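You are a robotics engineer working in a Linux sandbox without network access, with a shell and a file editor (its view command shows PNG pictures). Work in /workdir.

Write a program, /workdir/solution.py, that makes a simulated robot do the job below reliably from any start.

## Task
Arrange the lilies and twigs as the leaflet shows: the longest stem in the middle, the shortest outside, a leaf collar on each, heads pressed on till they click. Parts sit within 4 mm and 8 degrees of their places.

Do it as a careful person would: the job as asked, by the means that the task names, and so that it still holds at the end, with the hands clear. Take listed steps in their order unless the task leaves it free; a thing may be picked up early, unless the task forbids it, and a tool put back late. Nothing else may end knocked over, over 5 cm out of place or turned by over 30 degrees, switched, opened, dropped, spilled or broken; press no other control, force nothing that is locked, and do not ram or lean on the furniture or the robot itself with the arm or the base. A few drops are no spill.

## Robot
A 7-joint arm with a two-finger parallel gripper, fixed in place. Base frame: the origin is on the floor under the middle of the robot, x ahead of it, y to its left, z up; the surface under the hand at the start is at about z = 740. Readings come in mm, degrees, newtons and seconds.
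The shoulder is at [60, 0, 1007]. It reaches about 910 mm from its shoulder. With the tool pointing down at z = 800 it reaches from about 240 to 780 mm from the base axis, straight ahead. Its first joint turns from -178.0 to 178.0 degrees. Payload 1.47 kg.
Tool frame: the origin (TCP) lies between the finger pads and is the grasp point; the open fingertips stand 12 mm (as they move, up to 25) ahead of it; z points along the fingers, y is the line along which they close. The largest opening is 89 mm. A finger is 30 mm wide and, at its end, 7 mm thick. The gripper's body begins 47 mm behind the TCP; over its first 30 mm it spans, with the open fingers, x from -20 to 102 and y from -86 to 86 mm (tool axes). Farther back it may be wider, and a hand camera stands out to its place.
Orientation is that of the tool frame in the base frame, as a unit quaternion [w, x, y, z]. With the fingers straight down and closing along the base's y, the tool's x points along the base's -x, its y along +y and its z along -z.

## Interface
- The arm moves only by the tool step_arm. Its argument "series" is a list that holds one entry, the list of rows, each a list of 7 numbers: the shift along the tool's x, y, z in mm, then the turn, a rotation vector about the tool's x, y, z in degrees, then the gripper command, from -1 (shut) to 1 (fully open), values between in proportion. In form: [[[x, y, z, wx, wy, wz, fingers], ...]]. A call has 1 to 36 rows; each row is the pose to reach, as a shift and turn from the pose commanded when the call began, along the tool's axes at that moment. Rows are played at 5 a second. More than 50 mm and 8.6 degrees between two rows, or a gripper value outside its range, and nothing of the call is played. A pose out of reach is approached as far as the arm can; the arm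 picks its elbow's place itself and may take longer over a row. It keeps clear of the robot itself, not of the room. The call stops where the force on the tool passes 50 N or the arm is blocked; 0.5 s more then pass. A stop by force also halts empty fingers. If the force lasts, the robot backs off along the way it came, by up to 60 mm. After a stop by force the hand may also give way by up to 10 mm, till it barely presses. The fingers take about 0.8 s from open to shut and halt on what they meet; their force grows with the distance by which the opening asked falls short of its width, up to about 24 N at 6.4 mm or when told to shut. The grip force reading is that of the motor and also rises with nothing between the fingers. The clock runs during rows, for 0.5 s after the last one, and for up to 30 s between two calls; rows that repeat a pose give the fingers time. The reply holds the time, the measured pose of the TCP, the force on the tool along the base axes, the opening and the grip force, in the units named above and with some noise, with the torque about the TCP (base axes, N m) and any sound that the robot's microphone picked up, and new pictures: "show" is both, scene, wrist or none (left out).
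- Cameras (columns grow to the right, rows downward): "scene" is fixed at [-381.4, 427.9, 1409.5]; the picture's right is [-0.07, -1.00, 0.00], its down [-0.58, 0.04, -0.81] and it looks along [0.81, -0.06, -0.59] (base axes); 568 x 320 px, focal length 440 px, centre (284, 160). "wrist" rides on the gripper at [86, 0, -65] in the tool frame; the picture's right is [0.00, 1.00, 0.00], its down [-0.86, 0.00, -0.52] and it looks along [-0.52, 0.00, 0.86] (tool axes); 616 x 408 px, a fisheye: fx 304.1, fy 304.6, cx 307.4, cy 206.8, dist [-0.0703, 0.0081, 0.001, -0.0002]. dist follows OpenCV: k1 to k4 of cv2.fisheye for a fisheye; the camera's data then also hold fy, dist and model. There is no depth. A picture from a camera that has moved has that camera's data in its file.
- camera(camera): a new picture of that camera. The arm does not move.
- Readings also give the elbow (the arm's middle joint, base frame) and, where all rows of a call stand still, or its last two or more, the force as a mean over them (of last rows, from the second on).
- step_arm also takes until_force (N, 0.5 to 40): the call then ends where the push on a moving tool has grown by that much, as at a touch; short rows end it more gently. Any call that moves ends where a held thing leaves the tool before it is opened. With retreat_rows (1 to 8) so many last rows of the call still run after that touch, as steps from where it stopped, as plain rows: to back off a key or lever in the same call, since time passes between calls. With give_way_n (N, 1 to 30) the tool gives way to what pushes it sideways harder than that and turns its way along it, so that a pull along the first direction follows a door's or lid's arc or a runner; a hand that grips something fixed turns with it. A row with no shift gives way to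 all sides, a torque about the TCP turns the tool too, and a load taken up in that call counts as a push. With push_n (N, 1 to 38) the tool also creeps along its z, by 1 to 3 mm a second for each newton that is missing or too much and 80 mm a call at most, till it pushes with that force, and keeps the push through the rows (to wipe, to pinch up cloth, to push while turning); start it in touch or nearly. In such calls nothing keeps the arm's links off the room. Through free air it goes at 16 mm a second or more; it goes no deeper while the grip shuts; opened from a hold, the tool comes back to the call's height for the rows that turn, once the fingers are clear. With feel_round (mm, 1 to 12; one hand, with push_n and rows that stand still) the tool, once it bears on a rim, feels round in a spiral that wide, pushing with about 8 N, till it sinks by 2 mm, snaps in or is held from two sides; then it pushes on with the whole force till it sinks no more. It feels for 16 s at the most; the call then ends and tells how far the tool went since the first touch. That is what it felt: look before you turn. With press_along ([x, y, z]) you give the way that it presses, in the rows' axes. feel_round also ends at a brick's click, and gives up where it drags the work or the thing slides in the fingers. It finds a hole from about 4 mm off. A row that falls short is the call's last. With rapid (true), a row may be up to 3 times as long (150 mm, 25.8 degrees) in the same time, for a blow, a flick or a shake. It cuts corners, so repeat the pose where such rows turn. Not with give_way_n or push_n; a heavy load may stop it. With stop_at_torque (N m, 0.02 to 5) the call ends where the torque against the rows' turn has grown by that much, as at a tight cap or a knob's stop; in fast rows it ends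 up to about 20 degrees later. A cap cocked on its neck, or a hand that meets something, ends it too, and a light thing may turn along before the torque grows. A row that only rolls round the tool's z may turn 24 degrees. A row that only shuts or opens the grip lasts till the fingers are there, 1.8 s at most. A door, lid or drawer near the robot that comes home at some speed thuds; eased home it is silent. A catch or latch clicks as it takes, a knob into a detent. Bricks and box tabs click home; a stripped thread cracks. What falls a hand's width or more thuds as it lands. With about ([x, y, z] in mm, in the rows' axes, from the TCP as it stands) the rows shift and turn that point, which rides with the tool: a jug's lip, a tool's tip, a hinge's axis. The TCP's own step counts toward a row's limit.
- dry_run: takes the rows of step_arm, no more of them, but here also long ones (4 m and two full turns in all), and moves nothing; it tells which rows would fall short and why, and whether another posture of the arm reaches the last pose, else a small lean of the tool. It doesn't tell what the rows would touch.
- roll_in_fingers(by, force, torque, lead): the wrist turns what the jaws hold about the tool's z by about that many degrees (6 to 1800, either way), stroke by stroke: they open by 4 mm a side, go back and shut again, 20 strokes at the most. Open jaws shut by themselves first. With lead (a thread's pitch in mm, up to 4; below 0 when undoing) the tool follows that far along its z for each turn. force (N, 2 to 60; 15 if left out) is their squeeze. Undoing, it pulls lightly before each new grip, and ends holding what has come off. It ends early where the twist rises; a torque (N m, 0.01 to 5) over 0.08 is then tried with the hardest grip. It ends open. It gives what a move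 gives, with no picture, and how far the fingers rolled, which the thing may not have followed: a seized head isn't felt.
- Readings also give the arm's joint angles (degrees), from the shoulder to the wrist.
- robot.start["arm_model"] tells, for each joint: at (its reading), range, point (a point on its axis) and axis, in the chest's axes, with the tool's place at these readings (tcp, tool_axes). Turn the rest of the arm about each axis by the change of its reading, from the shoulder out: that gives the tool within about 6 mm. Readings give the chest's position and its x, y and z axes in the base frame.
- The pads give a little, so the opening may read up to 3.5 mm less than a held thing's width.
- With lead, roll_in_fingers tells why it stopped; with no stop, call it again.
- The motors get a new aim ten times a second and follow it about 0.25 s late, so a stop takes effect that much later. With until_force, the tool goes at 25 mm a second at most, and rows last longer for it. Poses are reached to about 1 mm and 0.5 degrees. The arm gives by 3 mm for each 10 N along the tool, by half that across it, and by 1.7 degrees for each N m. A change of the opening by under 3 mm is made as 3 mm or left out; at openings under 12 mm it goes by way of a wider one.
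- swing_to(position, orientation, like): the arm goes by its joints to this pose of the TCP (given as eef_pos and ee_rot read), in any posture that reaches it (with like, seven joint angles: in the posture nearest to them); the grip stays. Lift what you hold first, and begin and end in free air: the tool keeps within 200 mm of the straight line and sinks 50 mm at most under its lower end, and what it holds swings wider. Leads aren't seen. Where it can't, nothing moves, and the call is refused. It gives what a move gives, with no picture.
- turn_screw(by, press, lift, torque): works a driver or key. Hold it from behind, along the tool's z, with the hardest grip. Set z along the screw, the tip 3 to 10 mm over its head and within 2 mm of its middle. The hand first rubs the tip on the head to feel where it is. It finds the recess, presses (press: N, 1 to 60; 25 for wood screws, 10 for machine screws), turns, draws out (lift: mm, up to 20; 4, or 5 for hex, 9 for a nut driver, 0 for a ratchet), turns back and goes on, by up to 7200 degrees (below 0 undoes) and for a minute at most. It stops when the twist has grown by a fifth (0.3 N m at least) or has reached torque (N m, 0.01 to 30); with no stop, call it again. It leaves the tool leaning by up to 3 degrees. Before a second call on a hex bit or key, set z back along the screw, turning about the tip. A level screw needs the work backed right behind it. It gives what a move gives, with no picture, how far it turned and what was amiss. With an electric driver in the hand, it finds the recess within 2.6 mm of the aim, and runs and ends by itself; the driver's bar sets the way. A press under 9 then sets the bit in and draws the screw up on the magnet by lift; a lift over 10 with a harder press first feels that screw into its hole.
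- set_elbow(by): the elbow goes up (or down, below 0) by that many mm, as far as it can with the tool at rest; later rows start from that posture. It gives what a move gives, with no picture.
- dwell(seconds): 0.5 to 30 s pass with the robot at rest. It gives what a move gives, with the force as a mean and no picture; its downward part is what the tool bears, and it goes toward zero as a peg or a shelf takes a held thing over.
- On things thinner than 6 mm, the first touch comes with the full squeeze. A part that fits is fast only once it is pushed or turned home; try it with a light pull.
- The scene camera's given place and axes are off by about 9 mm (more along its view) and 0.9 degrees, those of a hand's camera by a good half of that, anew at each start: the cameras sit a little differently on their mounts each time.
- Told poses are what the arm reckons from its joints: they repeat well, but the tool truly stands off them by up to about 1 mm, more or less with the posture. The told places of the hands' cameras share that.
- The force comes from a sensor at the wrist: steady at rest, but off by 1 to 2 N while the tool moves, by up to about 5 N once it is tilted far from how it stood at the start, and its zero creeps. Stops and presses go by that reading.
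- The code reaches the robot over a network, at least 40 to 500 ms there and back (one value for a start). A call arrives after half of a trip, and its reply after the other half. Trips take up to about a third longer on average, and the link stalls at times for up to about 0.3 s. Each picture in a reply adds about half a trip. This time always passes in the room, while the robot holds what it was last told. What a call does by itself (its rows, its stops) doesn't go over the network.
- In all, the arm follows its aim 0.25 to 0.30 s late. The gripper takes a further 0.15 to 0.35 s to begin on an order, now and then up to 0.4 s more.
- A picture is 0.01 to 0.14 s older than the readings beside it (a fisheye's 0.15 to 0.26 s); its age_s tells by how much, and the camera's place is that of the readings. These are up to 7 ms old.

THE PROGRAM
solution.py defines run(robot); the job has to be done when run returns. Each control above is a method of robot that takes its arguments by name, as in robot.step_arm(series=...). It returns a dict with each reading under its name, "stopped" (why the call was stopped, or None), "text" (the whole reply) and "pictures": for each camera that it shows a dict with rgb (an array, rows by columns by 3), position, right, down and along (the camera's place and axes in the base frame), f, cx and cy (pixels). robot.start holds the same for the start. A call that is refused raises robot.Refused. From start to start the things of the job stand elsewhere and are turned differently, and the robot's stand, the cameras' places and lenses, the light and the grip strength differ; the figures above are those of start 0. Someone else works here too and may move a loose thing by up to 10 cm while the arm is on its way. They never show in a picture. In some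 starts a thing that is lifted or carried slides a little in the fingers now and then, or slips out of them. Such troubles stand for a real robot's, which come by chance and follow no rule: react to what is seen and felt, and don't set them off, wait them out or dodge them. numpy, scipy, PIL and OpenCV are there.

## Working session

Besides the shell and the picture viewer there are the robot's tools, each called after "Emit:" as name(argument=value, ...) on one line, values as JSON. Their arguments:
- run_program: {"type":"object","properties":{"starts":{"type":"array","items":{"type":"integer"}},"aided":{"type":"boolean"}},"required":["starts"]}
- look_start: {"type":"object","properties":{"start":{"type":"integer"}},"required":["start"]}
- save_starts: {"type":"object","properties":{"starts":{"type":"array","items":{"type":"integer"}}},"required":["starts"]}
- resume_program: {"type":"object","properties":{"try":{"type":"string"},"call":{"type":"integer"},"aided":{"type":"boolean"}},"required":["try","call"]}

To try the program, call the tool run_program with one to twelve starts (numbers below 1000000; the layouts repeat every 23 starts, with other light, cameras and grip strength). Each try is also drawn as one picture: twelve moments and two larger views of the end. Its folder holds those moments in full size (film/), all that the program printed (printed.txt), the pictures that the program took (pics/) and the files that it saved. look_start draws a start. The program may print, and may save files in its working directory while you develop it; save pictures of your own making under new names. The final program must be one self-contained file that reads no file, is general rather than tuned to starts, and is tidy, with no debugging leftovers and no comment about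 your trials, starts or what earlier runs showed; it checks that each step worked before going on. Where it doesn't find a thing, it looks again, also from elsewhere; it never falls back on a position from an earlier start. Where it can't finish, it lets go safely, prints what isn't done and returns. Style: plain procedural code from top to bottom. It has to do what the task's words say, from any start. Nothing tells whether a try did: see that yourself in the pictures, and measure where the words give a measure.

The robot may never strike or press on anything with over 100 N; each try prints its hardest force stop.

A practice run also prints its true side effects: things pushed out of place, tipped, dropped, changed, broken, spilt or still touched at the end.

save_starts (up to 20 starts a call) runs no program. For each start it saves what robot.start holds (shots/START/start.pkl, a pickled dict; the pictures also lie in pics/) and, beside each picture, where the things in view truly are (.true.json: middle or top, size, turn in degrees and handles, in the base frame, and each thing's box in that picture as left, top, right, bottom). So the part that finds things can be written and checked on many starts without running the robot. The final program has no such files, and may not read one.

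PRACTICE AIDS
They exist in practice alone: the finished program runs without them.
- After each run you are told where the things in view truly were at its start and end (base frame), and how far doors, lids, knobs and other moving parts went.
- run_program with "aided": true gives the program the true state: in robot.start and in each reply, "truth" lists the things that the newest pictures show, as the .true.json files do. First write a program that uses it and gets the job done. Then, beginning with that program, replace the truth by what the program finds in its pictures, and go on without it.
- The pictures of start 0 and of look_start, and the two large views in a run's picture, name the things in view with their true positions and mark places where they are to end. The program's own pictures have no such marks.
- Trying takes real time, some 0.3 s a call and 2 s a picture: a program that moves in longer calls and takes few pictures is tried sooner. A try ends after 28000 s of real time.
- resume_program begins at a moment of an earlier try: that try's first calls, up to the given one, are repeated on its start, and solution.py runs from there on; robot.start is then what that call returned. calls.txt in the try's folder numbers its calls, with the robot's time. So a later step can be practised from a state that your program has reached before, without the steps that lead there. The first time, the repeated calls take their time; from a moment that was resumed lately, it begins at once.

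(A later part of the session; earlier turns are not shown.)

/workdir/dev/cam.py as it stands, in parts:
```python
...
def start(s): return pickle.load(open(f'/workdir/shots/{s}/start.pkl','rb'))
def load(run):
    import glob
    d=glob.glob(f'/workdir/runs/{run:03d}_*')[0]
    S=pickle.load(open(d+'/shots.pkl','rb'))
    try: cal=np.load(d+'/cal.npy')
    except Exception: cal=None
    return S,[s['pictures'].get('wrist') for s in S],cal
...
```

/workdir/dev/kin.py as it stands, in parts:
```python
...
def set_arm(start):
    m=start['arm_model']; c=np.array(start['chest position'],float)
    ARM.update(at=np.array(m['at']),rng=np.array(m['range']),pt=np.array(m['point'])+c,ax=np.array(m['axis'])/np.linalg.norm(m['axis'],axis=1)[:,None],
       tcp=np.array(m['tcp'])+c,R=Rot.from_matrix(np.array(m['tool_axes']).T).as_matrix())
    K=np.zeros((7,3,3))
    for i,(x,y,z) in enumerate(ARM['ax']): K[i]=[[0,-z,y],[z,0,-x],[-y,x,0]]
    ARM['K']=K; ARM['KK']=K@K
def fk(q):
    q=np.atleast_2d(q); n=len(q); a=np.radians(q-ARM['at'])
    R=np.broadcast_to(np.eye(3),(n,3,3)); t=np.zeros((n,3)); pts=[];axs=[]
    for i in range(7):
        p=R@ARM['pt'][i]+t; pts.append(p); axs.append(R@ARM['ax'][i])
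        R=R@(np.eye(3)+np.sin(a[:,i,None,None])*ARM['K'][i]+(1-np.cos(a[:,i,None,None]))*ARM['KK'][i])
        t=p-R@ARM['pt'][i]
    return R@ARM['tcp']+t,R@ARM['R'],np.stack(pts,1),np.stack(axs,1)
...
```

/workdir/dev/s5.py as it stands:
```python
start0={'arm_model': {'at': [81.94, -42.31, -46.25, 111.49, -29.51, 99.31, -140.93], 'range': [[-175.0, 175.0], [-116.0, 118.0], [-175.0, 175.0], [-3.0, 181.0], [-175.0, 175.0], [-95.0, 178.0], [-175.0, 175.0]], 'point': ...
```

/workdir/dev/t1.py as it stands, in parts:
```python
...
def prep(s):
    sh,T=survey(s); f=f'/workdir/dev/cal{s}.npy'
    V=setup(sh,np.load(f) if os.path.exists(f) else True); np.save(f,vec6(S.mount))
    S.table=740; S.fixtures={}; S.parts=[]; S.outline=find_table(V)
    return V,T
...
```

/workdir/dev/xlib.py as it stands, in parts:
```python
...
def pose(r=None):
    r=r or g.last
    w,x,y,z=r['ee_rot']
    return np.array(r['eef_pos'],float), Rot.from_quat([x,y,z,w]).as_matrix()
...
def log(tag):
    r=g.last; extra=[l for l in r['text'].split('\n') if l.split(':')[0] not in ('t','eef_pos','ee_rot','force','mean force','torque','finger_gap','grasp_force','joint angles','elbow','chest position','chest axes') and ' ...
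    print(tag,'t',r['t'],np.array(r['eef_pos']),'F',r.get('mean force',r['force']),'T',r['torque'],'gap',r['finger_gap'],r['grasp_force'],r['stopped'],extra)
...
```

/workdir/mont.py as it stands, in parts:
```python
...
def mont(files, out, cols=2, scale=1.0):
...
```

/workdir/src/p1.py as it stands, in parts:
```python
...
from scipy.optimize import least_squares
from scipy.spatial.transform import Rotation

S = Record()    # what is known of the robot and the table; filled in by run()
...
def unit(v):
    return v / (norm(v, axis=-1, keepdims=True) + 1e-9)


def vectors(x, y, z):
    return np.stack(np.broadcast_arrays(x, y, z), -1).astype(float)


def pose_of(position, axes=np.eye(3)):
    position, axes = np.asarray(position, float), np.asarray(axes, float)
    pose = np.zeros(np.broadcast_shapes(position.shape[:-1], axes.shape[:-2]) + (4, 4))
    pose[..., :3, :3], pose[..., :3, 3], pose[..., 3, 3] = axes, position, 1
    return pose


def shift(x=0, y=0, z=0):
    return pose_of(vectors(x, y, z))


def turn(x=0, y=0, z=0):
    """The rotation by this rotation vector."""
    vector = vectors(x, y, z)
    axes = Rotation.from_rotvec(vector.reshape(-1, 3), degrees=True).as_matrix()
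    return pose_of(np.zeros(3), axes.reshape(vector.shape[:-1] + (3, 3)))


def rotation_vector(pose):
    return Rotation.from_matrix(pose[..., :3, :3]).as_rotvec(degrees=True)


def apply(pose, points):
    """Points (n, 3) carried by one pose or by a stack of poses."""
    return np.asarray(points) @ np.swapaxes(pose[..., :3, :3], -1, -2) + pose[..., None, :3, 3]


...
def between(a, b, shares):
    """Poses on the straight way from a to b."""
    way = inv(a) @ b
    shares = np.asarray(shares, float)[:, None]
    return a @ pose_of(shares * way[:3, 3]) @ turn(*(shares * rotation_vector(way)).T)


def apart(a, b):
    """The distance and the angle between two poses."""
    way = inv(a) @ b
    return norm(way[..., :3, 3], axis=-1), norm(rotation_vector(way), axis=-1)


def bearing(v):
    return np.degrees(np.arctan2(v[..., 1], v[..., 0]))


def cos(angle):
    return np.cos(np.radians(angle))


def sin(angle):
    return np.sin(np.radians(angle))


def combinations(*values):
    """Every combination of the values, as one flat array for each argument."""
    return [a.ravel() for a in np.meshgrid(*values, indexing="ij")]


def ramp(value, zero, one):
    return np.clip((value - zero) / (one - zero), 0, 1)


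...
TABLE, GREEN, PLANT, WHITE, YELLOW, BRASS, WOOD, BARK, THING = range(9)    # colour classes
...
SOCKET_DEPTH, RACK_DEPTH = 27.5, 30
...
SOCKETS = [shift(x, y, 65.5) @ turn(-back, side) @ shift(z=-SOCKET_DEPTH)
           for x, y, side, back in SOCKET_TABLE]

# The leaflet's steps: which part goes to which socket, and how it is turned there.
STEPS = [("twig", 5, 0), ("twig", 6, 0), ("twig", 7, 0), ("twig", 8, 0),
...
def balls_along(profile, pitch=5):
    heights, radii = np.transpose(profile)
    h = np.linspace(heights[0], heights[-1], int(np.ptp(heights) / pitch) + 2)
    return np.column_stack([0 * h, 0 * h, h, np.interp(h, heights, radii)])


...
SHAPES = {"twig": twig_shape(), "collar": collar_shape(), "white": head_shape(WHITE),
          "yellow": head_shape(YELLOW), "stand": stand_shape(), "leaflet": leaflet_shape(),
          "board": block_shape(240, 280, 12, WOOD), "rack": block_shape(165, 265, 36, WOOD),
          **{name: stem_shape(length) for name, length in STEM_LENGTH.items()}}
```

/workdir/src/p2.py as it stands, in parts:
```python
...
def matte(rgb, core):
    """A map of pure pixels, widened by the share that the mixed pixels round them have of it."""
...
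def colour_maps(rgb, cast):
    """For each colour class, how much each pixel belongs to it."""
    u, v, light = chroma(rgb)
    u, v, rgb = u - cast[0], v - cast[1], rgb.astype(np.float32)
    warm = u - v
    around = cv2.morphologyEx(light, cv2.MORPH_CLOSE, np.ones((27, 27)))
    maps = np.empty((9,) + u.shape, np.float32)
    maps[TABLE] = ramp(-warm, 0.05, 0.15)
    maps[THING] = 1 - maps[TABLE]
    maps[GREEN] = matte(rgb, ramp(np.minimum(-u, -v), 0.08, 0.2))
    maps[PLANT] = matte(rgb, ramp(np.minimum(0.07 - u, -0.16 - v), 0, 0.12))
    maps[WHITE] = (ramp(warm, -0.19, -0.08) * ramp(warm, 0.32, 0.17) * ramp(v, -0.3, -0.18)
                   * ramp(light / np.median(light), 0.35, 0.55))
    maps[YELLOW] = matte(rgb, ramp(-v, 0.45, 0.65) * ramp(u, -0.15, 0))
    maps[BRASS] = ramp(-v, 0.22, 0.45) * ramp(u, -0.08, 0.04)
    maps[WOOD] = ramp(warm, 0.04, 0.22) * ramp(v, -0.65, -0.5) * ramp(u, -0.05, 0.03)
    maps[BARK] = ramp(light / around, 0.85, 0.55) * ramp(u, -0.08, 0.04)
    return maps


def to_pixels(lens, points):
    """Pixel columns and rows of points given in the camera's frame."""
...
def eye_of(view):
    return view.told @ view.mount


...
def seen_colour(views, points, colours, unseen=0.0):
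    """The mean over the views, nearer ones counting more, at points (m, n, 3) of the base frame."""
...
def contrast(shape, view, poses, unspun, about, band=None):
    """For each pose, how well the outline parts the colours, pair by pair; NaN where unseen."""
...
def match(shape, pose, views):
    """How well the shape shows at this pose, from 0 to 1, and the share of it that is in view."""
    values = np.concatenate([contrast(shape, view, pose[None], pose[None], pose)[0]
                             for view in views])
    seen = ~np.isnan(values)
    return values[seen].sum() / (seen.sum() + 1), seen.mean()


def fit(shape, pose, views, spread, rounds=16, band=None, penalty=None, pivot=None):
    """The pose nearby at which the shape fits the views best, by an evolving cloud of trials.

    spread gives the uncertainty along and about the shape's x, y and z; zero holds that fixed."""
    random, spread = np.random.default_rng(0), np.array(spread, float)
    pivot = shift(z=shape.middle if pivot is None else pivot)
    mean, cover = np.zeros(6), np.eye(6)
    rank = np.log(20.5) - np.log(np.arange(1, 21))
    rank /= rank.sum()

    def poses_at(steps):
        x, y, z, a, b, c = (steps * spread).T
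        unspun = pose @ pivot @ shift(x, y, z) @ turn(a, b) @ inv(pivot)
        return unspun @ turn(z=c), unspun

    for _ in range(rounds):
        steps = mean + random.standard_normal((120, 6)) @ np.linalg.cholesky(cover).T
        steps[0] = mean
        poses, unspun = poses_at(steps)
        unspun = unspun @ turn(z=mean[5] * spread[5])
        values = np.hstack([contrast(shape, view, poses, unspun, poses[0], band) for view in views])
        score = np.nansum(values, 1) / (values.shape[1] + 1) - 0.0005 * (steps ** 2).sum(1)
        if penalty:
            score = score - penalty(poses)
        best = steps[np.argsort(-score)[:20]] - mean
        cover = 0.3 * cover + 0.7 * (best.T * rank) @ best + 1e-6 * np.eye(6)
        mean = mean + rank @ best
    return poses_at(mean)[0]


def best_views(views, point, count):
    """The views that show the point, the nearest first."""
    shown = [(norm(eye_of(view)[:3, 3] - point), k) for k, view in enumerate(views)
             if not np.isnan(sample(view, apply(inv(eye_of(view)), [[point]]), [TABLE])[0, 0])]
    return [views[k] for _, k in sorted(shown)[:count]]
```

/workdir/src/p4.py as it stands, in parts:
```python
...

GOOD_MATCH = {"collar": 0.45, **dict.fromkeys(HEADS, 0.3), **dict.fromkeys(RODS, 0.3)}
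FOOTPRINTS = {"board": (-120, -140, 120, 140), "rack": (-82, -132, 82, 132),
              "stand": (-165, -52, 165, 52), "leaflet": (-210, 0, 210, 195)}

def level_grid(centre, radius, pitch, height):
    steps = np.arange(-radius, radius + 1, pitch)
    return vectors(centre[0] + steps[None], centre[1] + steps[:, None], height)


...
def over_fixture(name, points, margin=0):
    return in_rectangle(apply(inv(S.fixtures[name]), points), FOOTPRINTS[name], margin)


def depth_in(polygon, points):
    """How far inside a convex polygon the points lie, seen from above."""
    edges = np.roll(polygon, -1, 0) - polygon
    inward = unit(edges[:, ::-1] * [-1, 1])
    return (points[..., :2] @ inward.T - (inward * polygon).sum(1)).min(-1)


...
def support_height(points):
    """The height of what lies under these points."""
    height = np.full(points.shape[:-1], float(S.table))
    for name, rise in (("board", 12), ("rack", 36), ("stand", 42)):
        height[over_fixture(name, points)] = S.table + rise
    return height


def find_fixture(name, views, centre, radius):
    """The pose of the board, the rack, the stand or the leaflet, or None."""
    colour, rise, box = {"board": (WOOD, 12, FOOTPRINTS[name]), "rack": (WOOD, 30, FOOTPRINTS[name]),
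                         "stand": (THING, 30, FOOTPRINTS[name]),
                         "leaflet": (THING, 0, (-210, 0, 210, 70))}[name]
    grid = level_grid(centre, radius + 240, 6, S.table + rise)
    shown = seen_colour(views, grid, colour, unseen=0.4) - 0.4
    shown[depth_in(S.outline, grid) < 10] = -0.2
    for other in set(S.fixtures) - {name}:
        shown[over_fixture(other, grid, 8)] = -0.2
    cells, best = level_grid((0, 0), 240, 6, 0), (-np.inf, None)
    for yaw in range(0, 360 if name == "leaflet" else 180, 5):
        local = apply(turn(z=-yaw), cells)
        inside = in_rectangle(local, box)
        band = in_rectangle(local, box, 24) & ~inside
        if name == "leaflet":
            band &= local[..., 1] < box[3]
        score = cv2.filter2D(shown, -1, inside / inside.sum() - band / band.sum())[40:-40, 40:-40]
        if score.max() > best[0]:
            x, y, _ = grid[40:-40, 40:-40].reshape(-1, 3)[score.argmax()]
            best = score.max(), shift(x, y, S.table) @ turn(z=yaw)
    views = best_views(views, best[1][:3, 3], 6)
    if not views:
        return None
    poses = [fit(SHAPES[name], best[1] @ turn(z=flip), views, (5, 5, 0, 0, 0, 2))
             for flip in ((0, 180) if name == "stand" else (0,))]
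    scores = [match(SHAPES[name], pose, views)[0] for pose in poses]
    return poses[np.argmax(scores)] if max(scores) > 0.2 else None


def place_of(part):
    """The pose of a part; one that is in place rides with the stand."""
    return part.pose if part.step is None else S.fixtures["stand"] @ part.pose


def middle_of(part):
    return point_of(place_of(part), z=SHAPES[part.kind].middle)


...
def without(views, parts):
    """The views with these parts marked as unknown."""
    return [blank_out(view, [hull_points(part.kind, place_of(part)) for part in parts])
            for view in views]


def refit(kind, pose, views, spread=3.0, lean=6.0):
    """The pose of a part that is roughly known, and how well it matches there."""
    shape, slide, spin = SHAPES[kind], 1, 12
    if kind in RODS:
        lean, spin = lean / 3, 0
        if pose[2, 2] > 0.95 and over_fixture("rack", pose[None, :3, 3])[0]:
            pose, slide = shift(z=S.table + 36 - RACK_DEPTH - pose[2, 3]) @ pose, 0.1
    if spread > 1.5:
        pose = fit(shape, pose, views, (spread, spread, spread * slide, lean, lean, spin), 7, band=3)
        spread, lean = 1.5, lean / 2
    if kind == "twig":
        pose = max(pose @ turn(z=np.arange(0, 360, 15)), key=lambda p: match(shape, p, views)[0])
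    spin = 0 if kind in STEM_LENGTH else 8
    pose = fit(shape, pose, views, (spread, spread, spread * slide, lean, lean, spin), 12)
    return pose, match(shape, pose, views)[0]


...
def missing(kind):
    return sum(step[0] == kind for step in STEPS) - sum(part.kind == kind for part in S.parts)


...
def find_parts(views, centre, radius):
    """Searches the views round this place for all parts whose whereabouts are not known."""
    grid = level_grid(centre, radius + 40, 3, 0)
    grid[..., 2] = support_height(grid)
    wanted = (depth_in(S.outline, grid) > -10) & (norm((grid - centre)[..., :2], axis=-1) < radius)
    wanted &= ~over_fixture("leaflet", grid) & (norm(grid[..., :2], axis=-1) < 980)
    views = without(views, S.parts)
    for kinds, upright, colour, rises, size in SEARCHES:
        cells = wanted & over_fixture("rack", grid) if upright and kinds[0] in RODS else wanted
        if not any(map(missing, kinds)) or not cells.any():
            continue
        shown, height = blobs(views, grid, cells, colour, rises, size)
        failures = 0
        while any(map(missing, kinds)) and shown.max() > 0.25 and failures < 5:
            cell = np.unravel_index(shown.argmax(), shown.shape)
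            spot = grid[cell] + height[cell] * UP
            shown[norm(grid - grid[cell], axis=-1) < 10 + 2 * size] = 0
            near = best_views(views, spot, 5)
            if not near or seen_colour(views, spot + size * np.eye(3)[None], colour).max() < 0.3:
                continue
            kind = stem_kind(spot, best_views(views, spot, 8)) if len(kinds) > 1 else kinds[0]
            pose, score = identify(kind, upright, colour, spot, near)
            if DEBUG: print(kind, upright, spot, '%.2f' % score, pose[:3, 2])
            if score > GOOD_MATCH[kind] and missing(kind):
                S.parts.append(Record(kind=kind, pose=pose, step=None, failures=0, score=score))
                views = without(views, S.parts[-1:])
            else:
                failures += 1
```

View /workdir/v/a.png

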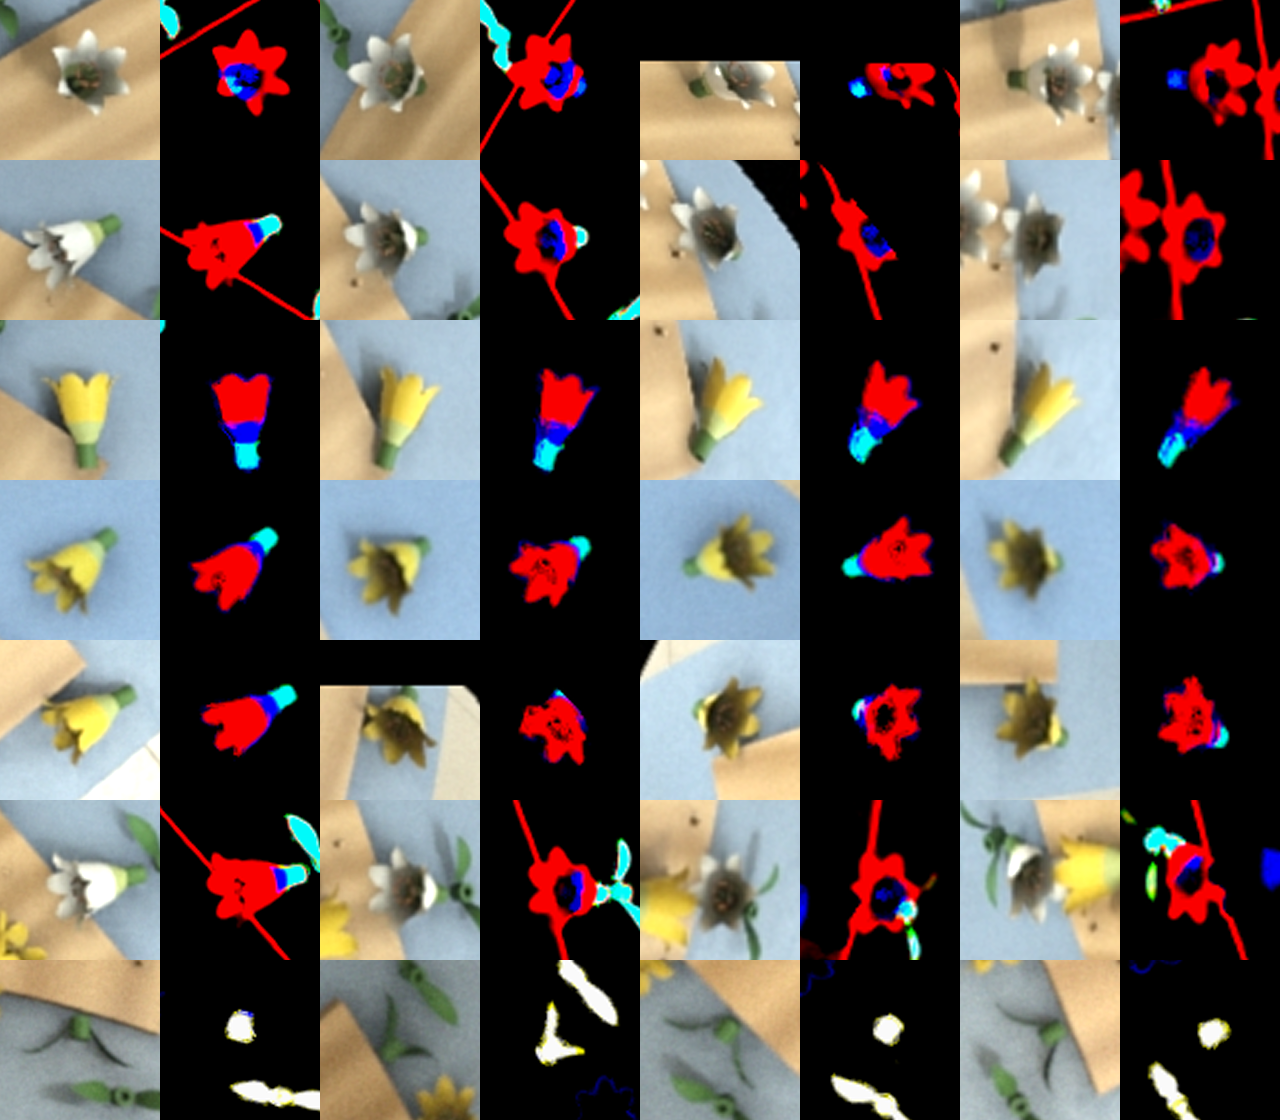

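```bash
cd /workdir; python3 - <<'E'
p=open('src/p2.py').read()
p=p.replace('''    maps[GREEN] = matte(rgb, ramp(np.minimum(-u, -v), 0.08, 0.2))
''','''    near_green = cv2.dilate(ramp(np.minimum(-u, -v), 0.03, 0.14), np.ones((5, 5)))
    maps[GREEN] = ramp(-1.5 * u - v, 0.12, 0.5) * near_green
''')
open('src/p2.py','w').write(p)
p=open('src/p4.py').read()
p=p.replace('GOOD_MATCH = {"collar": 0.45, **dict.fromkeys(HEADS, 0.3), **dict.fromkeys(RODS, 0.3)}\n','GOOD_MATCH = {"collar": 0.52, **dict.fromkeys(HEADS, 0.42), **dict.fromkeys(RODS, 0.38)}\nFAIR_MATCH = 0.32\n')
p=p.replace('''    views = without(views, S.parts)
    for kinds,''','''    views, doubtful = without(views, S.parts), []
    for kinds,''')
p=p.replace('''            if score > GOOD_MATCH[kind] and missing(kind):
                S.parts.append(Record(kind=kind, pose=pose, step=None, failures=0, score=score))
                views = without(views, S.parts[-1:])
            else:
                failures += 1
''','''            part = Record(kind=kind, pose=pose, step=None, failures=0, score=score)
            if score > GOOD_MATCH[kind] and missing(kind):
                S.parts.append(part)
                views = without(views, [part])
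            else:
                doubtful.append(part)
                failures += 1
    for part in sorted(doubtful, key=lambda part: -part.score):
        score, seen = match(SHAPES[part.kind], part.pose, best_views(views, middle_of(part), 5))
        if missing(part.kind) and score > FAIR_MATCH and seen > 0.3:
            S.parts.append(part)
            views = without(views, [part])
''')
p=p.replace("failures < 5","failures < 6")
open('src/p4.py','w').write(p)
p=open('src/p2.py').read()
p=p.replace('''    values = np.concatenate([contrast(shape, view, pose[None], pose[None], pose)[0]
                             for view in views])
''','''    values = np.concatenate([[np.nan]] + [contrast(shape, view, pose[None], pose[None], pose)[0]
                                          for view in views])
''')
open('src/p2.py','w').write(p)
E
(python3 dev/t1.py 0 2 4 6 7 8 9 10 11 12 14 > v/o1.txt 2>&1 & python3 dev/t1.py 5 13 1 3 15 16 17 18 19 20 21 22 > v/o2.txt 2>&1; wait); cat v/o1.txt v/o2.txt | sed 's/fix.*miss//'
```

```text
0  {} err s 0.6 c 1.2 m 0.5 l 0.8 t 2.0 w 1.4 min t 0.56 l 0.64 m 0.58 s 0.58 c 0.79 w 0.64 y 0.57 t 4 15
2  {} err c 1.7 t 1.5 w 2.2 y 3.2 s 1.1 m 1.0 l 1.2 min t 0.54 l 0.50 m 0.49 s 0.48 c 0.59 w 0.62 y 0.45 t 4 14
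4  {} err s 0.9 c 1.2 m 0.9 l 0.4 t 1.0 w 1.3 y 1.1 min t 0.62 l 0.68 m 0.61 s 0.59 c 0.74 w 0.59 y 0.67 t 3 15
6  {} err s 2.8 c 1.6 m 2.2 l 1.0 t 2.5 w 1.5 min t 0.47 l 0.53 m 0.53 s 0.58 c 0.68 w 0.63 y 0.57 t 4 16
7  {} err s 0.5 c 2.7 m 0.8 l 0.6 t 1.3 w 1.3 min t 0.46 l 0.51 m 0.55 s 0.54 c 0.66 w 0.55 y 0.50 t 3 11
8  {} err s 1.8 c 2.4 m 1.4 l 0.8 t 3.8 w 2.2 min t 0.46 l 0.51 m 0.49 s 0.49 c 0.45 w 0.49 y 0.57 t 3 18
9  {} err s 1.8 c 1.5 m 1.1 l 1.0 t 1.5 w 1.7 y 1.1 min t 0.55 l 0.64 m 0.63 s 0.59 c 0.69 w 0.62 y 0.70 t 5 13
10  {} err s 3.1 c 1.2 m 2.5 l 0.3 t 1.2 w 1.2 min t 0.56 l 0.57 m 0.63 s 0.51 c 0.76 w 0.58 y 0.62 t 4 13
11  {} err s 1.0 c 0.9 m 1.1 l 1.3 t 1.4 w 0.6 y 0.4 min t 0.59 l 0.65 m 0.58 s 0.58 c 0.76 w 0.58 y 0.53 t 3 13
12  {} err s 1.4 c 1.1 m 3.4 l 0.8 t 1.2 w 0.5 min t 0.52 l 0.54 m 0.51 s 0.51 c 0.70 w 0.62 y 0.64 t 5 16
14  {} err s 0.7 c 1.3 m 1.0 l 0.6 t 1.0 w 0.8 min t 0.50 l 0.62 m 0.57 s 0.58 c 0.71 w 0.66 y 0.64 t 3 15
5  {} err s 1.1 c 1.2 m 0.9 l 1.0 t 0.9 w 1.7 y 3.3 min t 0.61 l 0.62 m 0.61 s 0.57 c 0.69 w 0.61 y 0.56 t 4 11
13  {} err s 1.8 c 0.9 m 1.1 l 0.9 t 1.5 w 1.1 min t 0.59 l 0.50 m 0.56 s 0.56 c 0.75 w 0.59 y 0.60 t 3 11
1  {} err s 1.6 c 1.1 m 2.8 l 1.3 t 1.3 w 1.5 min t 0.58 l 0.48 m 0.53 s 0.49 c 0.55 w 0.56 y 0.59 t 4 11
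3  {} err s 1.4 c 1.0 m 1.1 l 0.9 t 1.4 w 1.2 min t 0.48 l 0.45 m 0.48 s 0.43 c 0.68 w 0.52 y 0.51 t 4 11
15  {} err s 1.0 c 2.1 m 4.3 l 2.3 t 1.3 w 6.4 y 5.0 min t 0.52 l 0.60 m 0.42 s 0.49 c 0.62 w 0.43 y 0.55 t 3 16
16  {} err s 0.9 c 2.8 m 1.2 l 0.8 t 1.1 w 2.6 min t 0.51 l 0.65 m 0.58 s 0.57 c 0.75 w 0.50 y 0.59 t 3 16
17  {} err c 1.5 m 3.0 l 1.1 t 1.6 w 1.0 y 0.6 s 2.6 min t 0.53 l 0.60 m 0.58 s 0.52 c 0.74 w 0.63 y 0.65 t 4 12
18  {} err s 1.8 c 1.6 m 0.8 l 0.7 t 1.7 w 1.5 y 1.5 min t 0.56 l 0.60 m 0.60 s 0.57 c 0.69 w 0.64 y 0.67 t 3 12
19  {} err s 3.8 c 1.0 m 1.3 l 0.8 t 1.2 w 1.3 min t 0.55 l 0.57 m 0.56 s 0.56 c 0.63 w 0.56 y 0.53 t 3 14
20  {} err s 1.6 c 2.2 m 1.6 l 2.2 t 2.1 w 1.6 y 1.6 min t 0.52 l 0.55 m 0.59 s 0.57 c 0.70 w 0.55 y 0.57 t 4 14
21  {} err s 1.8 c 1.4 m 2.0 l 1.4 t 1.6 w 1.4 y 1.7 min t 0.55 l 0.60 m 0.59 s 0.58 c 0.52 w 0.67 y 0.66 t 5 19
22  {} err s 1.1 c 1.4 m 1.2 l 0.9 t 1.1 w 1.5 min t 0.55 l 0.58 m 0.56 s 0.55 c 0.75 w 0.67 y 0.60 t 4 13
```

```bash
cd /workdir; cat > dev/t5.py <<'E'
exec(open('/workdir/dev/t1.py').read().split("if __name__")[0])
ims=[]
for s in (0,4,9,13,18,21):
    V,T=prep(s); F,P,O=pickle.load(open(f'dev/world{s}.pkl','rb')); B=F['board']
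    vs=best_views(V,B[:3,3],4)
    g=vectors(np.arange(-150,150.)[None],-np.arange(-170,170.)[:,None],17)
    X=apply(B,g); acc=[]
    for v in vs[:3]:
        u,w=to_pixels(v.lens,apply(inv(eye_of(v)),X)); acc.append(cv2.remap(v.lens['rgb'][...,::-1].copy(),u,w,cv2.INTER_LINEAR))
    im=acc[0].copy()
    for x in range(-100,101,50): cv2.line(im,(150+x,0),(150+x,8),(0,0,255))
    for y in range(-150,151,50): cv2.line(im,(0,170-y),(8,170-y),(0,0,255))
    ims.append(im)
mont(ims,'v/a.png',3,1.3)
E
python3 dev/t5.py
```

```text
(no output)
```

View /workdir/v/a.png

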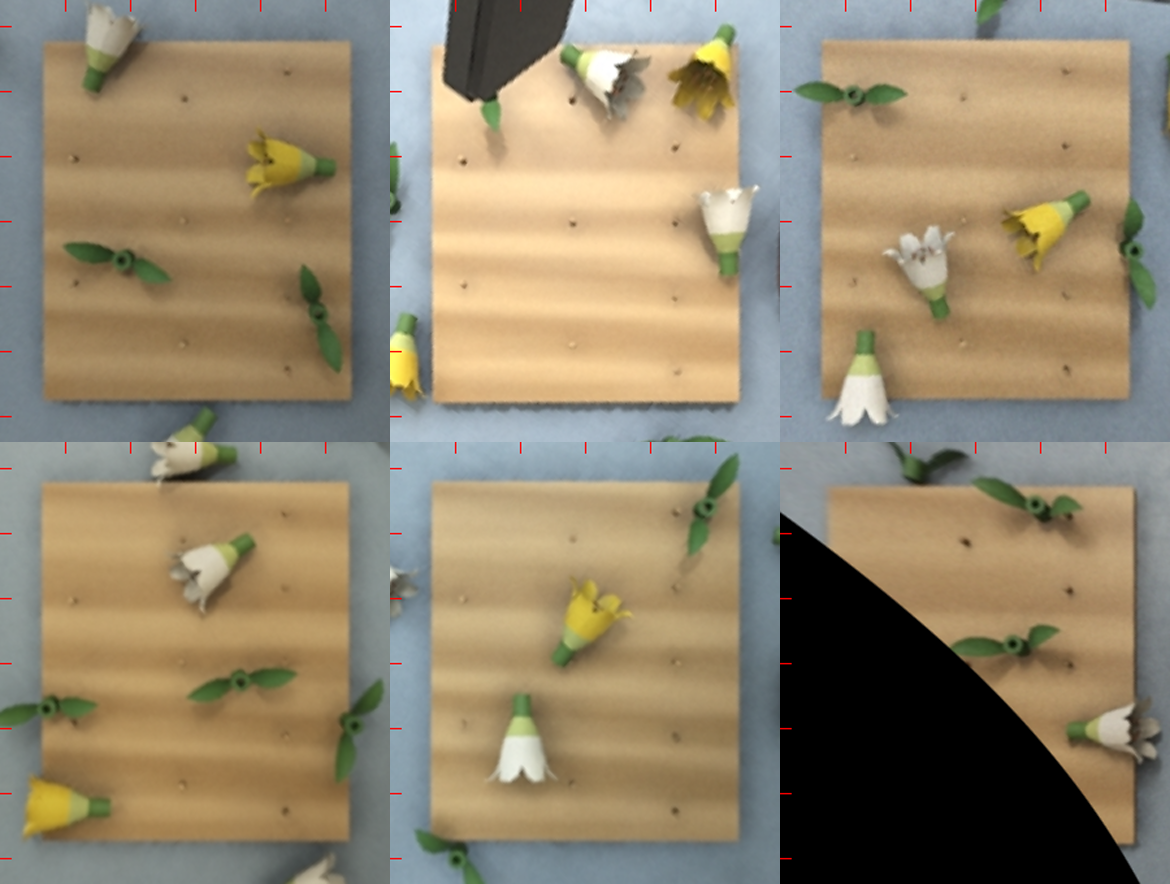

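```bash
cd /workdir; cat > dev/t5.py <<'E'
exec(open('/workdir/dev/t1.py').read().split("if __name__")[0])
PEGS=np.array([(70,y,16) for y in (-115,-57.5,0,57.5,115)]+[(-10,y,16) for y in (-95,0,95)]+[(-95,y,16) for y in (-47.5,47.5)])
ims=[]
for s in range(23):
    V,T=prep(s); F,P,O=pickle.load(open(f'dev/world{s}.pkl','rb')); B=F['board']; S.fixtures=F
    vs=without(best_views(V,B[:3,3],8),P); off=vectors(*combinations([-2,0,2],[-2,0,2],[0]))
    print(s,[ '%.2f'%np.median(seen_colour(vs,apply(B@turn(z=f),PEGS)[:,None]+off,BARK).max(1)) for f in (0,180)],end='; ')
    im=np.full((240,200,3),255,np.uint8); px=lambda p:np.round(np.stack([100-p[...,1]/11,190-p[...,0]/8*8/11],-1)).astype(np.int32)
    cv2.polylines(im,[px(O)],True,(200,100,0)); cv2.circle(im,(100,190),8,(0,0,0))
    for n,(x0,y0,x1,y1) in FOOTPRINTS.items(): cv2.polylines(im,[px(apply(F[n],[[x0,y0,0],[x1,y0,0],[x1,y1,0],[x0,y1,0]]))],True,(0,0,255) if n=='stand' else (90,90,90))
    for p in P: cv2.circle(im,tuple(map(int,px(middle_of(p)))),2,(0,150,0),-1)
    cv2.putText(im,str(s),(3,15),0,.5,(0,0,0)); ims.append(im[60:215])
mont(ims,'v/a.png',6,1)
import kin; from cam import start
st=start(0); kin.set_arm(st); p,R,pts,ax=kin.fk(np.array([0,0,0,90,0,90,0.])); print(); print(p,R[0]); print(np.hstack([pts[0],ax[0]]))
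E
python3 dev/t5.py
```

```text
0 ['0.67', '0.00']; 1 ['0.63', '0.02']; 2 ['0.44', '0.00']; 3 ['0.45', '0.00']; 4 ['0.60', '0.00']; 5 ['0.62', '0.02']; 6 ['0.53', '0.01']; 7 ['0.69', '0.00']; 8 ['0.55', '0.02']; 9 ['0.72', '0.00']; 10 ['0.57', '0.01']; 11 ['0.65', '0.02']; 12 ['0.44', '0.00']; 13 ['0.69', '0.00']; 14 ['0.54', '0.00']; 15 ['0.50', '0.00']; 16 ['0.63', '0.01']; 17 ['0.56', '0.00']; 18 ['0.67', '0.00']; 19 ['0.64', '0.00']; 20 ['0.60', '0.01']; 21 ['0.68', '0.00']; 22 ['0.67', '0.02']; 
[[ 530.8    -0.06 1130.84]] [[ 1. -0. -0.]
 [-0. -1.  0.]
 [-0. -0. -1.]]
[[  59.8    -0.1  1007.1     0.      0.      1.  ]
 [  59.8    -0.1  1007.1    -0.      1.      0.  ]
 [  59.8    -0.07 1300.08   -0.      0.      1.  ]
 [ 112.32   -0.08 1300.14   -0.      1.     -0.  ]
 [ 454.8    -0.08 1377.64    1.      0.     -0.  ]
 [ 454.8    -0.08 1377.64   -0.      1.      0.  ]
 [ 530.82   -0.08 1280.64   -0.      0.     -1.  ]]
```

View /workdir/v/a.png

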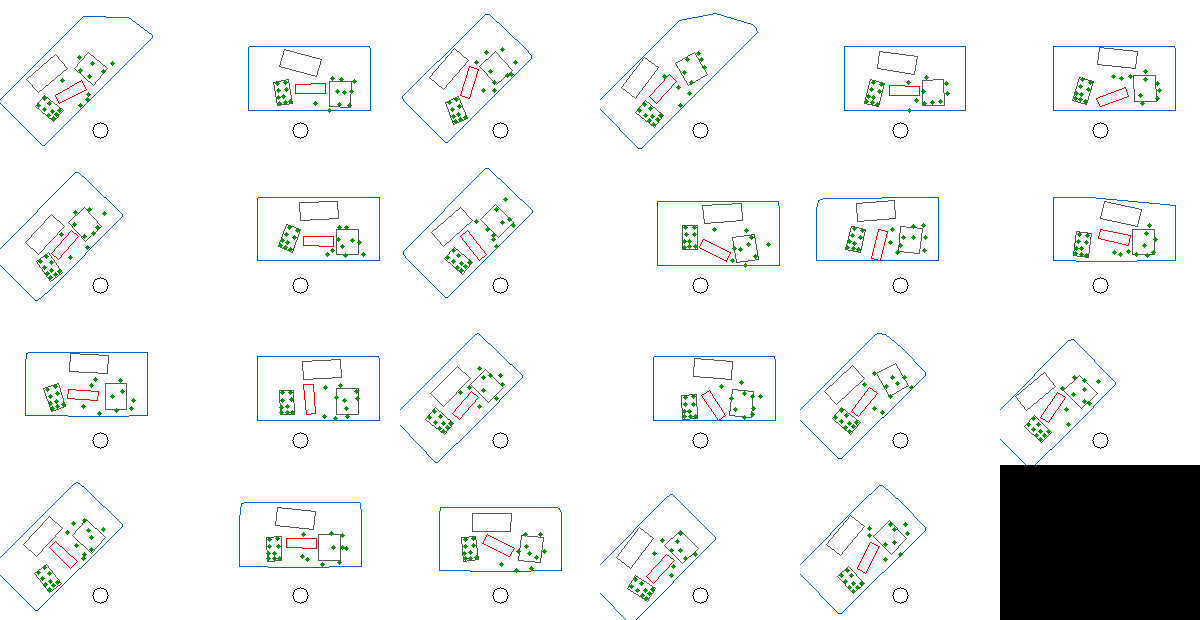

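```bash
cd /workdir; python3 - <<'E'
p=open('src/p1.py').read()
p=p.replace('''def rotation_vector(pose):''','''def hand_axes(heading, tilt):
    """The tool pointing down, its camera toward the heading, its fingers leaning that way by tilt."""
    return turn(z=heading) @ turn(y=np.negative(tilt)) @ turn(x=180)


def rotation_vector(pose):''')
p=p.replace('''# The leaflet's steps''','''# The fixtures' footprints (x and y from, x and y to), their heights, and the pegs of the board.
FOOTPRINTS = {"board": (-120, -140, 120, 140), "rack": (-82, -132, 82, 132),
              "stand": (-165, -52, 165, 52), "leaflet": (-210, 0, 210, 195)}
HEIGHTS = {"board": 12, "rack": 36, "stand": 42, "leaflet": 265}
PEGS = np.array([(x, y, 18) for x, ys in ((70, (-115, -57.5, 0, 57.5, 115)), (-10, (-95, 0, 95)),
                                          (-95, (-47.5, 47.5))) for y in ys])

# The leaflet's steps''')
open('src/p1.py','w').write(p)

p=open('src/p2.py').read()
p=p.replace("    maps[TABLE] = ramp(-warm, 0.05, 0.15)\n","    maps[TABLE] = ramp(-warm, 0.05, 0.15) * ramp(u, -0.3, -0.23)\n")
p=p.replace("def fit(shape, pose, views, spread, rounds=16, band=None, penalty=None, pivot=None):","def fit(shape, pose, views, spread, rounds=16, band=None, pivot=None, trust=0.0005):")
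p=p.replace('''    spread gives the uncertainty along and about the shape's x, y and z; zero holds that fixed."""''','''    spread gives the uncertainty along and about the pivot's x, y and z; zero holds that fixed."""''')
p=p.replace("    pivot = shift(z=shape.middle if pivot is None else pivot)\n","    pivot = shift(z=shape.middle) if pivot is None else pivot\n")
p=p.replace("- 0.0005 * (steps ** 2).sum(1)\n        if penalty:\n            score = score - penalty(poses)\n","- trust * (steps ** 2).sum(1)\n")
open('src/p2.py','w').write(p)

p=open('src/p4.py').read()
i=p.index('FOOTPRINTS = {'); j=p.index('\n\ndef level_grid')
p=p[:i]+p[j:]
p=p.replace('''    for name, rise in (("board", 12), ("rack", 36), ("stand", 42)):
        height[over_fixture(name, points)] = S.table + rise
''','''    for name in set(S.fixtures) - {"leaflet"}:
        height[over_fixture(name, points)] = S.table + HEIGHTS[name]
''')
p=p.replace('''    poses = [fit(SHAPES[name], best[1] @ turn(z=flip), views, (5, 5, 0, 0, 0, 2))
             for flip in ((0, 180) if name == "stand" else (0,))]
    scores = [match(SHAPES[name], pose, views)[0] for pose in poses]
    return poses[np.argmax(scores)] if max(scores) > 0.2 else None
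''','''    poses = [fit(SHAPES[name], best[1] @ turn(z=flip), views, (5, 5, 0, 0, 0, 2))
             for flip in ((0, 180) if name in ("stand", "board") else (0,))]
    scores = np.array([match(SHAPES[name], pose, views)[0] for pose in poses])
    if scores.max() < 0.4:
        return None
    if name == "board":
        pegs = PEGS[:, None] + vectors(*combinations([-2, 0, 2], [-2, 0, 2], [-2]))
        scores = [np.median(seen_colour(views, apply(pose, pegs), BARK).max(1)) for pose in poses]
    return poses[np.argmax(scores)]
''')
p=p.replace("S.table + 36 - RACK_DEPTH",'S.table + HEIGHTS["rack"] - RACK_DEPTH')
p=p.replace("            if DEBUG: print(kind, upright, spot, '%.2f' % score, pose[:3, 2])\n","            log('  found', kind, upright, spot, '%.2f' % score, pose[:3, 2])  #D\n")
open('src/p4.py','w').write(p)
E
cat > src/p3.py <<'E'


# ---------------------------------------------------------------- the hand and what is in its way

FULL_GAP = 88.8
CAMERA_BOXES = 3


def fingertip(gap):
    """How far the fingertips stand ahead of the TCP at this opening."""
    return np.interp(gap, [0, 20, 40, 56, 70, 80, 88.8], [24.4, 24.1, 22.5, 20.3, 17.3, 14.3, 11])


def hand_boxes(gap):
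    """The low and high corners of boxes that fill the hand; the camera's boxes come last."""
    tip, side = fingertip(gap), gap / 2
    finger = [(-15, side, tip - 15, 15, side + 6.5, tip),
              (-15, side, tip - 37, 15, side + 11.5, tip - 15),
              (-15, side + 2, tip - 52, 15, side + 20, tip - 36),
              (-16, 8, -47, 16, min(side + 34, 70), tip - 48),
              (-16, 8, -80, 16, min(side + 48, 86), -40)]
    boxes = finger + [(x0, -y1, z0, x1, -y0, z1) for x0, y0, z0, x1, y1, z1 in finger]
    boxes += [(-20, -50, -85, 20, 50, -47), (-42, -50, -150, 38, 50, -85),
              (76, -13, -86, 103, 13, -58), (55, -10, -112, 92, 10, -80),
              (30, -10, -140, 68, 10, -100)]
    boxes = np.array(boxes, np.float32)
    return boxes[:, :3], boxes[:, 3:]


def box_points(low, high):
    """The corners of a box and the middles of its edges and faces."""
    return vectors(*combinations(*np.linspace(low, high, 3).T))


def moved_balls(pose, balls, grow=0.0):
    return np.column_stack([apply(pose, balls[:, :3]), balls[:, 3] + grow])


def fixture_balls(name):
    """Spheres along a fixture's upper edges and in its pegs or sockets."""
    x0, y0, x1, y1 = FOOTPRINTS[name]
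    top = HEIGHTS[name] - 2
    corners = vectors([x0, x1, x1, x0, x0], [y0, y0, y1, y1, y0], top)
    if name == "leaflet":
        corners = vectors([x0, x0, x1, x1], [0, 0.6 * top, 0.6 * top, 0], [0, top, top, 0])
    edges = np.vstack([np.linspace(a, b, int(norm(b - a) / 10))
                       for a, b in zip(corners, corners[1:])])
    balls = [np.column_stack([edges, np.full(len(edges), 2)])]
    if name == "board":
        balls.append(np.column_stack([PEGS, np.full(len(PEGS), 4.5)]))
    if name == "stand":
        balls += [moved_balls(socket, balls_along([(8, 8.5), (21, 8.5)])) for socket in SOCKETS]
    return np.vstack(balls)


def obstacles(target=None):
    """Spheres for all that stands on the table, with a margin round all but the target."""
    balls = [moved_balls(pose, fixture_balls(name)) for name, pose in S.fixtures.items()]
    balls += [moved_balls(place_of(part), SHAPES[part.kind].balls, 1.5)
              for part in S.parts if part is not target]
    return np.vstack([np.zeros((0, 4))] + balls)


def solid_distance(points):
    """About how far the points are from the table, the fixtures' bodies and the walls."""
    distance = np.minimum(points[..., 2] - S.floor, depth_in(S.outline, points, walls_only=True))
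    for name, pose in S.fixtures.items():
        x, y, z = np.moveaxis(apply(inv(pose).astype(points.dtype), points), -1, 0)
        x0, y0, x1, y1 = FOOTPRINTS[name]
        front = (0.6 * z - y) / 1.17 - 5 if name == "leaflet" else y0 - y
        beside = np.maximum(np.maximum(x0 - x, x - x1), np.maximum(front, y - y1)) - 1.5
        distance = np.minimum(distance, np.maximum(beside, z - HEIGHTS[name]))
    return distance


def ball_distance(poses, gap, balls):
    """For each pose of the tool, how far the hand is from the nearest of the spheres."""
    local = apply(inv(poses), balls[:, :3]).astype(np.float32)
    low, high = hand_boxes(gap)
    pose, ball = np.nonzero((np.abs(local - [30, 0, -62]) < [125, 135, 140]).all(-1))
    outside = np.abs(local[pose, ball][:, None] - (low + high) / 2) - (high - low) / 2
    distance = np.full(len(poses), 45.0)
    np.minimum.at(distance, pose, norm(np.maximum(outside, 0), axis=-1).min(1) - balls[ball, 3])
    return distance


def spheres_distance(centres, radii, balls):
    """For each set of spheres (m, n, 3), how far it is from the solids and from other spheres."""
    distance = solid_distance(centres) - radii
    if len(balls):
        reach, nearest = cKDTree(balls[:, :3]).query(centres)
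        distance = np.minimum(distance, reach - balls[nearest, 3] - radii)
    return distance.min(-1)


def hand_distance(poses, gap):
    """For each pose of the tool, how far the hand is from the solids."""
    points = np.vstack([box_points(*box) for box in zip(*hand_boxes(gap))]).astype(np.float32)
    return solid_distance(apply(poses.astype(np.float32), points)).min(-1)


def load_distance(poses, load, balls):
    """For each pose of the tool, how far the part in it is from everything else."""
    held = moved_balls(load.in_hand, SHAPES[load.kind].balls)
    return spheres_distance(apply(poses, held[:, :3]), held[:, 3], balls)


def clearance(poses, gap=None):
    """For each pose of the tool, how far the hand and what it holds are from everything else."""
    balls, gap = obstacles(), S.gap if gap is None else gap
    distance = np.minimum(ball_distance(poses, gap, balls), hand_distance(poses, gap))
    return np.minimum(distance, load_distance(poses, S.load, balls)) if S.load else distance


def line(a, b, pitch=8):
    """Poses close together on the straight way from a to b."""
    distance, angle = apart(a, b)
    return between(a, b, np.linspace(0, 1, int((distance + 3 * angle) / pitch) + 2))


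# ---------------------------------------------------------------- the arm's postures

def arm_model(start):
    model = start["arm_model"]
    chest = pose_of(start["chest position"], np.transpose(start["chest axes"]))
    axes = unit(np.array(model["axis"]) @ chest[:3, :3].T)
    tool = chest @ pose_of(model["tcp"], np.transpose(model["tool_axes"]))
    tool[:3, :3] = Rotation.from_matrix(tool[:3, :3]).as_matrix()
    return Record(at=np.array(model["at"]), limits=np.transpose(model["range"]), axes=axes,
                  points=apply(chest, model["point"]), tool=tool,
                  crosses=np.cross(np.eye(3), axes[:, None]))


def forward(joints):
    """For postures (n, 7): the tool's poses, and a point on each joint's axis and its direction."""
    angles = (joints - S.arm.at)[..., None, None]
    spins = np.eye(3) + sin(angles) * S.arm.crosses + (1 - cos(angles)) * (S.arm.crosses @ S.arm.crosses)
    spin, offset, points, axes = np.eye(3)[None], np.zeros((len(joints), 3)), [], []
    for k, point in enumerate(S.arm.points):
        points.append(spin @ point + offset)
        spin = spin @ spins[:, k]
        axes.append(spin @ S.arm.axes[k])
        offset = points[-1] - spin @ point
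    return pose_of(offset, spin) @ S.arm.tool, np.stack(points, 1), np.stack(axes, 1)


def solve(poses, joints, rounds=20):
    """The postures near the given ones that reach the poses, and whether each does."""
    low, high = S.arm.limits + [[7], [-7]]
    joints = np.broadcast_to(joints, (len(poses), 7))
    for _ in range(rounds):
        tools, points, axes = forward(joints)
        error = np.hstack([poses[:, :3, 3] - tools[:, :3, 3], 200 * np.radians(
            rotation_vector(poses[:, :3, :3] @ tools[:, :3, :3].transpose(0, 2, 1)))])
        effect = np.concatenate([np.cross(axes, tools[:, None, :3, 3] - points), 200 * axes], 2)
        for _ in range(2):
            change = (effect @ np.linalg.solve(effect.transpose(0, 2, 1) @ effect + 100 * np.eye(6),
                                               error[..., None]))[..., 0]
            stuck = ((joints <= low) & (change < 0)) | ((joints >= high) & (change > 0))
            effect = effect * ~stuck[..., None]
        change = np.degrees(change)
        change *= np.minimum(1, 25 / (np.abs(change).max(1, keepdims=True) + 1e-9))
        joints = np.clip(joints + change, low, high)
    return joints, norm(error, axis=1) < 0.5


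def arm_distance(joints):
    """For each posture, how far the arm's links are from everything on the table."""
    tools, points, _ = forward(joints)
    flange, back = points[:, 6], tools[:, :3, 2]
    knots = np.stack([flange - 25 * back, flange - 97 * back, points[:, 5], points[:, 3]], 1)
    centres = np.concatenate([np.linspace(knots[:, k], knots[:, k + 1], count, axis=1)
                              for k, count in enumerate((3, 3, 9))], 1)
    return spheres_distance(centres, np.repeat([46, 52, 60], [3, 3, 9]), obstacles())


def strain(joints):
    """How awkward postures are: twisted, stretched, folded back or near a joint's limit."""
    margin = np.minimum(joints - S.arm.limits[0], S.arm.limits[1] - joints)
    return (0.2 * np.abs(joints[:, 2]) + 0.1 * np.abs(joints[:, 4]) + 0.03 * np.abs(joints[:, 6])
            + 1.5 * np.maximum(0, 28 - margin).sum(1) + 2 * np.maximum(0, -38 - joints[:, 1])
            + 1.5 * np.maximum(0, joints[:, 3] - 135))


def best_postures(stops):
    """For each series of poses (m, k, 4, 4): a posture at its first pose from which the others are
    reached in turn, and its cost; the cost is infinite where there is none."""
    twist, wrist = combinations([0, -45, 45], np.arange(4))
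    seeds = np.zeros((len(stops), len(twist), 7)) + [0, 10, 0, 85, 0, 0, 0]
    seeds[..., 0] = bearing(stops[:, :1, :3, 3].reshape(-1, 1, 3) - S.arm.points[0]) - 0.5 * twist
    seeds[..., 2], seeds[..., 4:6] = twist, np.array([(0, 75), (80, 70), (-80, 70), (0, -10)])[wrist]
    seeds, stops = seeds.reshape(-1, 7), np.repeat(stops, len(twist), 0)
    seeds[:, 6] = bearing((inv(forward(seeds)[0]) @ stops[:, 0])[:, :3, 0])
    first, reached = solve(stops[:, 0], seeds, 25)
    cost, joints = np.where(reached, 0.0, np.inf), first.copy()
    for k in range(stops.shape[1]):
        live = np.isfinite(cost)
        if live.any():
            after, reached = solve(stops[live, k], joints[live], 8)
            fine = reached & (np.abs(after - joints[live]).max(1) < 45) & (arm_distance(after) > 5)
            cost[live] = np.maximum(cost[live], np.where(fine, strain(after), np.inf))
            joints[live] = after
    best = cost.reshape(-1, len(twist)).argmin(1) + np.arange(0, len(cost), len(twist))
    return first[best], cost[best]
E
python3 - <<'E'
p=open('/workdir/src/p1.py').read()
p=p.replace("from scipy.spatial.transform import Rotation","from scipy.spatial import cKDTree\nfrom scipy.spatial.transform import Rotation")
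open('/workdir/src/p1.py','w').write(p)
p=open('/workdir/src/p4.py').read()
p=p.replace('''def depth_in(polygon, points):
    """How far inside a convex polygon the points lie, seen from above."""
    edges = np.roll(polygon, -1, 0) - polygon
    inward = unit(edges[:, ::-1] * [-1, 1])
    return (points[..., :2] @ inward.T - (inward * polygon).sum(1)).min(-1)
''','''def depth_in(polygon, points, walls_only=False):
    """How far inside a convex polygon the points lie, seen from above.

    Only edges that the robot stands well inside of can have a wall along them."""
    inward = unit((np.roll(polygon, -1, 0) - polygon)[:, ::-1] * [-1, 1])
    base = -(inward * polygon).sum(1)
    chosen = base > (300 if walls_only else -np.inf)
    return (points[..., :2] @ inward[chosen].T + base[chosen]).min(-1, initial=1000)
''')
open('/workdir/src/p4.py','w').write(p)
E
python3 - <<'E'
import pickle
s=pickle.load(open('/workdir/shots/3/start.pkl','rb')); print(s.keys()); print(s['text'][:900]); print({k:v for k,v in s['pictures']['wrist'].items() if k!='rgb'})
E
grep -h -i -e stopp -e "commanded" runs/013_start5/printed.txt | cut -c1-420 | head -5
```

```text
dict_keys(['stopped', 'text', 't', 'eef_pos', 'ee_rot', 'force', 'torque', 'finger_gap', 'grasp_force', 'joint angles', 'elbow', 'chest position', 'chest axes', 'pictures', 'arm_model'])
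t: 0.0
eef_pos: [461.2, 223.6, 1097.7]
ee_rot: [0.0, 0.0, 1.0, 0.0]
force: [0.0, 0.0, 0.0]
torque: [0.0, 0.0, 0.0]
finger_gap: 88.7
grasp_force: 0.1
joint angles: [28.6, -3.5, 0.5, 99.4, 0.1, 84.1, -150.9]
elbow: [90.0, 17.0, 1303.1]
chest position: [0.0, -0.1, 1007.1]
chest axes: [[1.0, -0.0002, 0.0], [0.0002, 1.0, 0.0], [0.0, 0.0, 1.0]]
{'position': array([ 375.2,  223.5, 1161.6]), 'right': array([-4.e-04,  1.e+00, -3.e-04]), 'down': array([8.564e-01, 4.000e-04, 5.162e-01]), 'along': array([ 5.162e-01, -1.000e-04, -8.564e-01]), 'f': 304.1, 'cx': 307.4, 'cy': 206.8, 'fy': 304.6, 'dist': array([-0.0703,  0.0081,  0.001 , -0.0002]), 'model': 'fisheye', 'age_s': 0.217}
MOVE [ 554.61 -336.    774.59] err 1.6467320099811003 stopped in row 2: the force on the tool changed by as much as was asked; the commanded pose now lies on the row's line, as far along as the tool got
MOVE [ 556. -497.  790.] err 38.602331535802364 stopped in row 2: the force on the tool changed by as much as was asked; the commanded pose now lies on the row's line, as far along as the tool got
poke t 103.6 [ 556.3 -497.3  828.6] F [-0.4, -0.1, 0.1] T [0.04, -0.05, 0.01] gap 0.0 21.9 stopped in row 2: the force on the tool changed by as much as was asked; the commanded pose now lies on the row's line, as far along as the tool got ["stopped in row 2: the force on the tool changed by as much as was asked; the commanded pose now lies on the row's line, as far along as the tool got"]
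```

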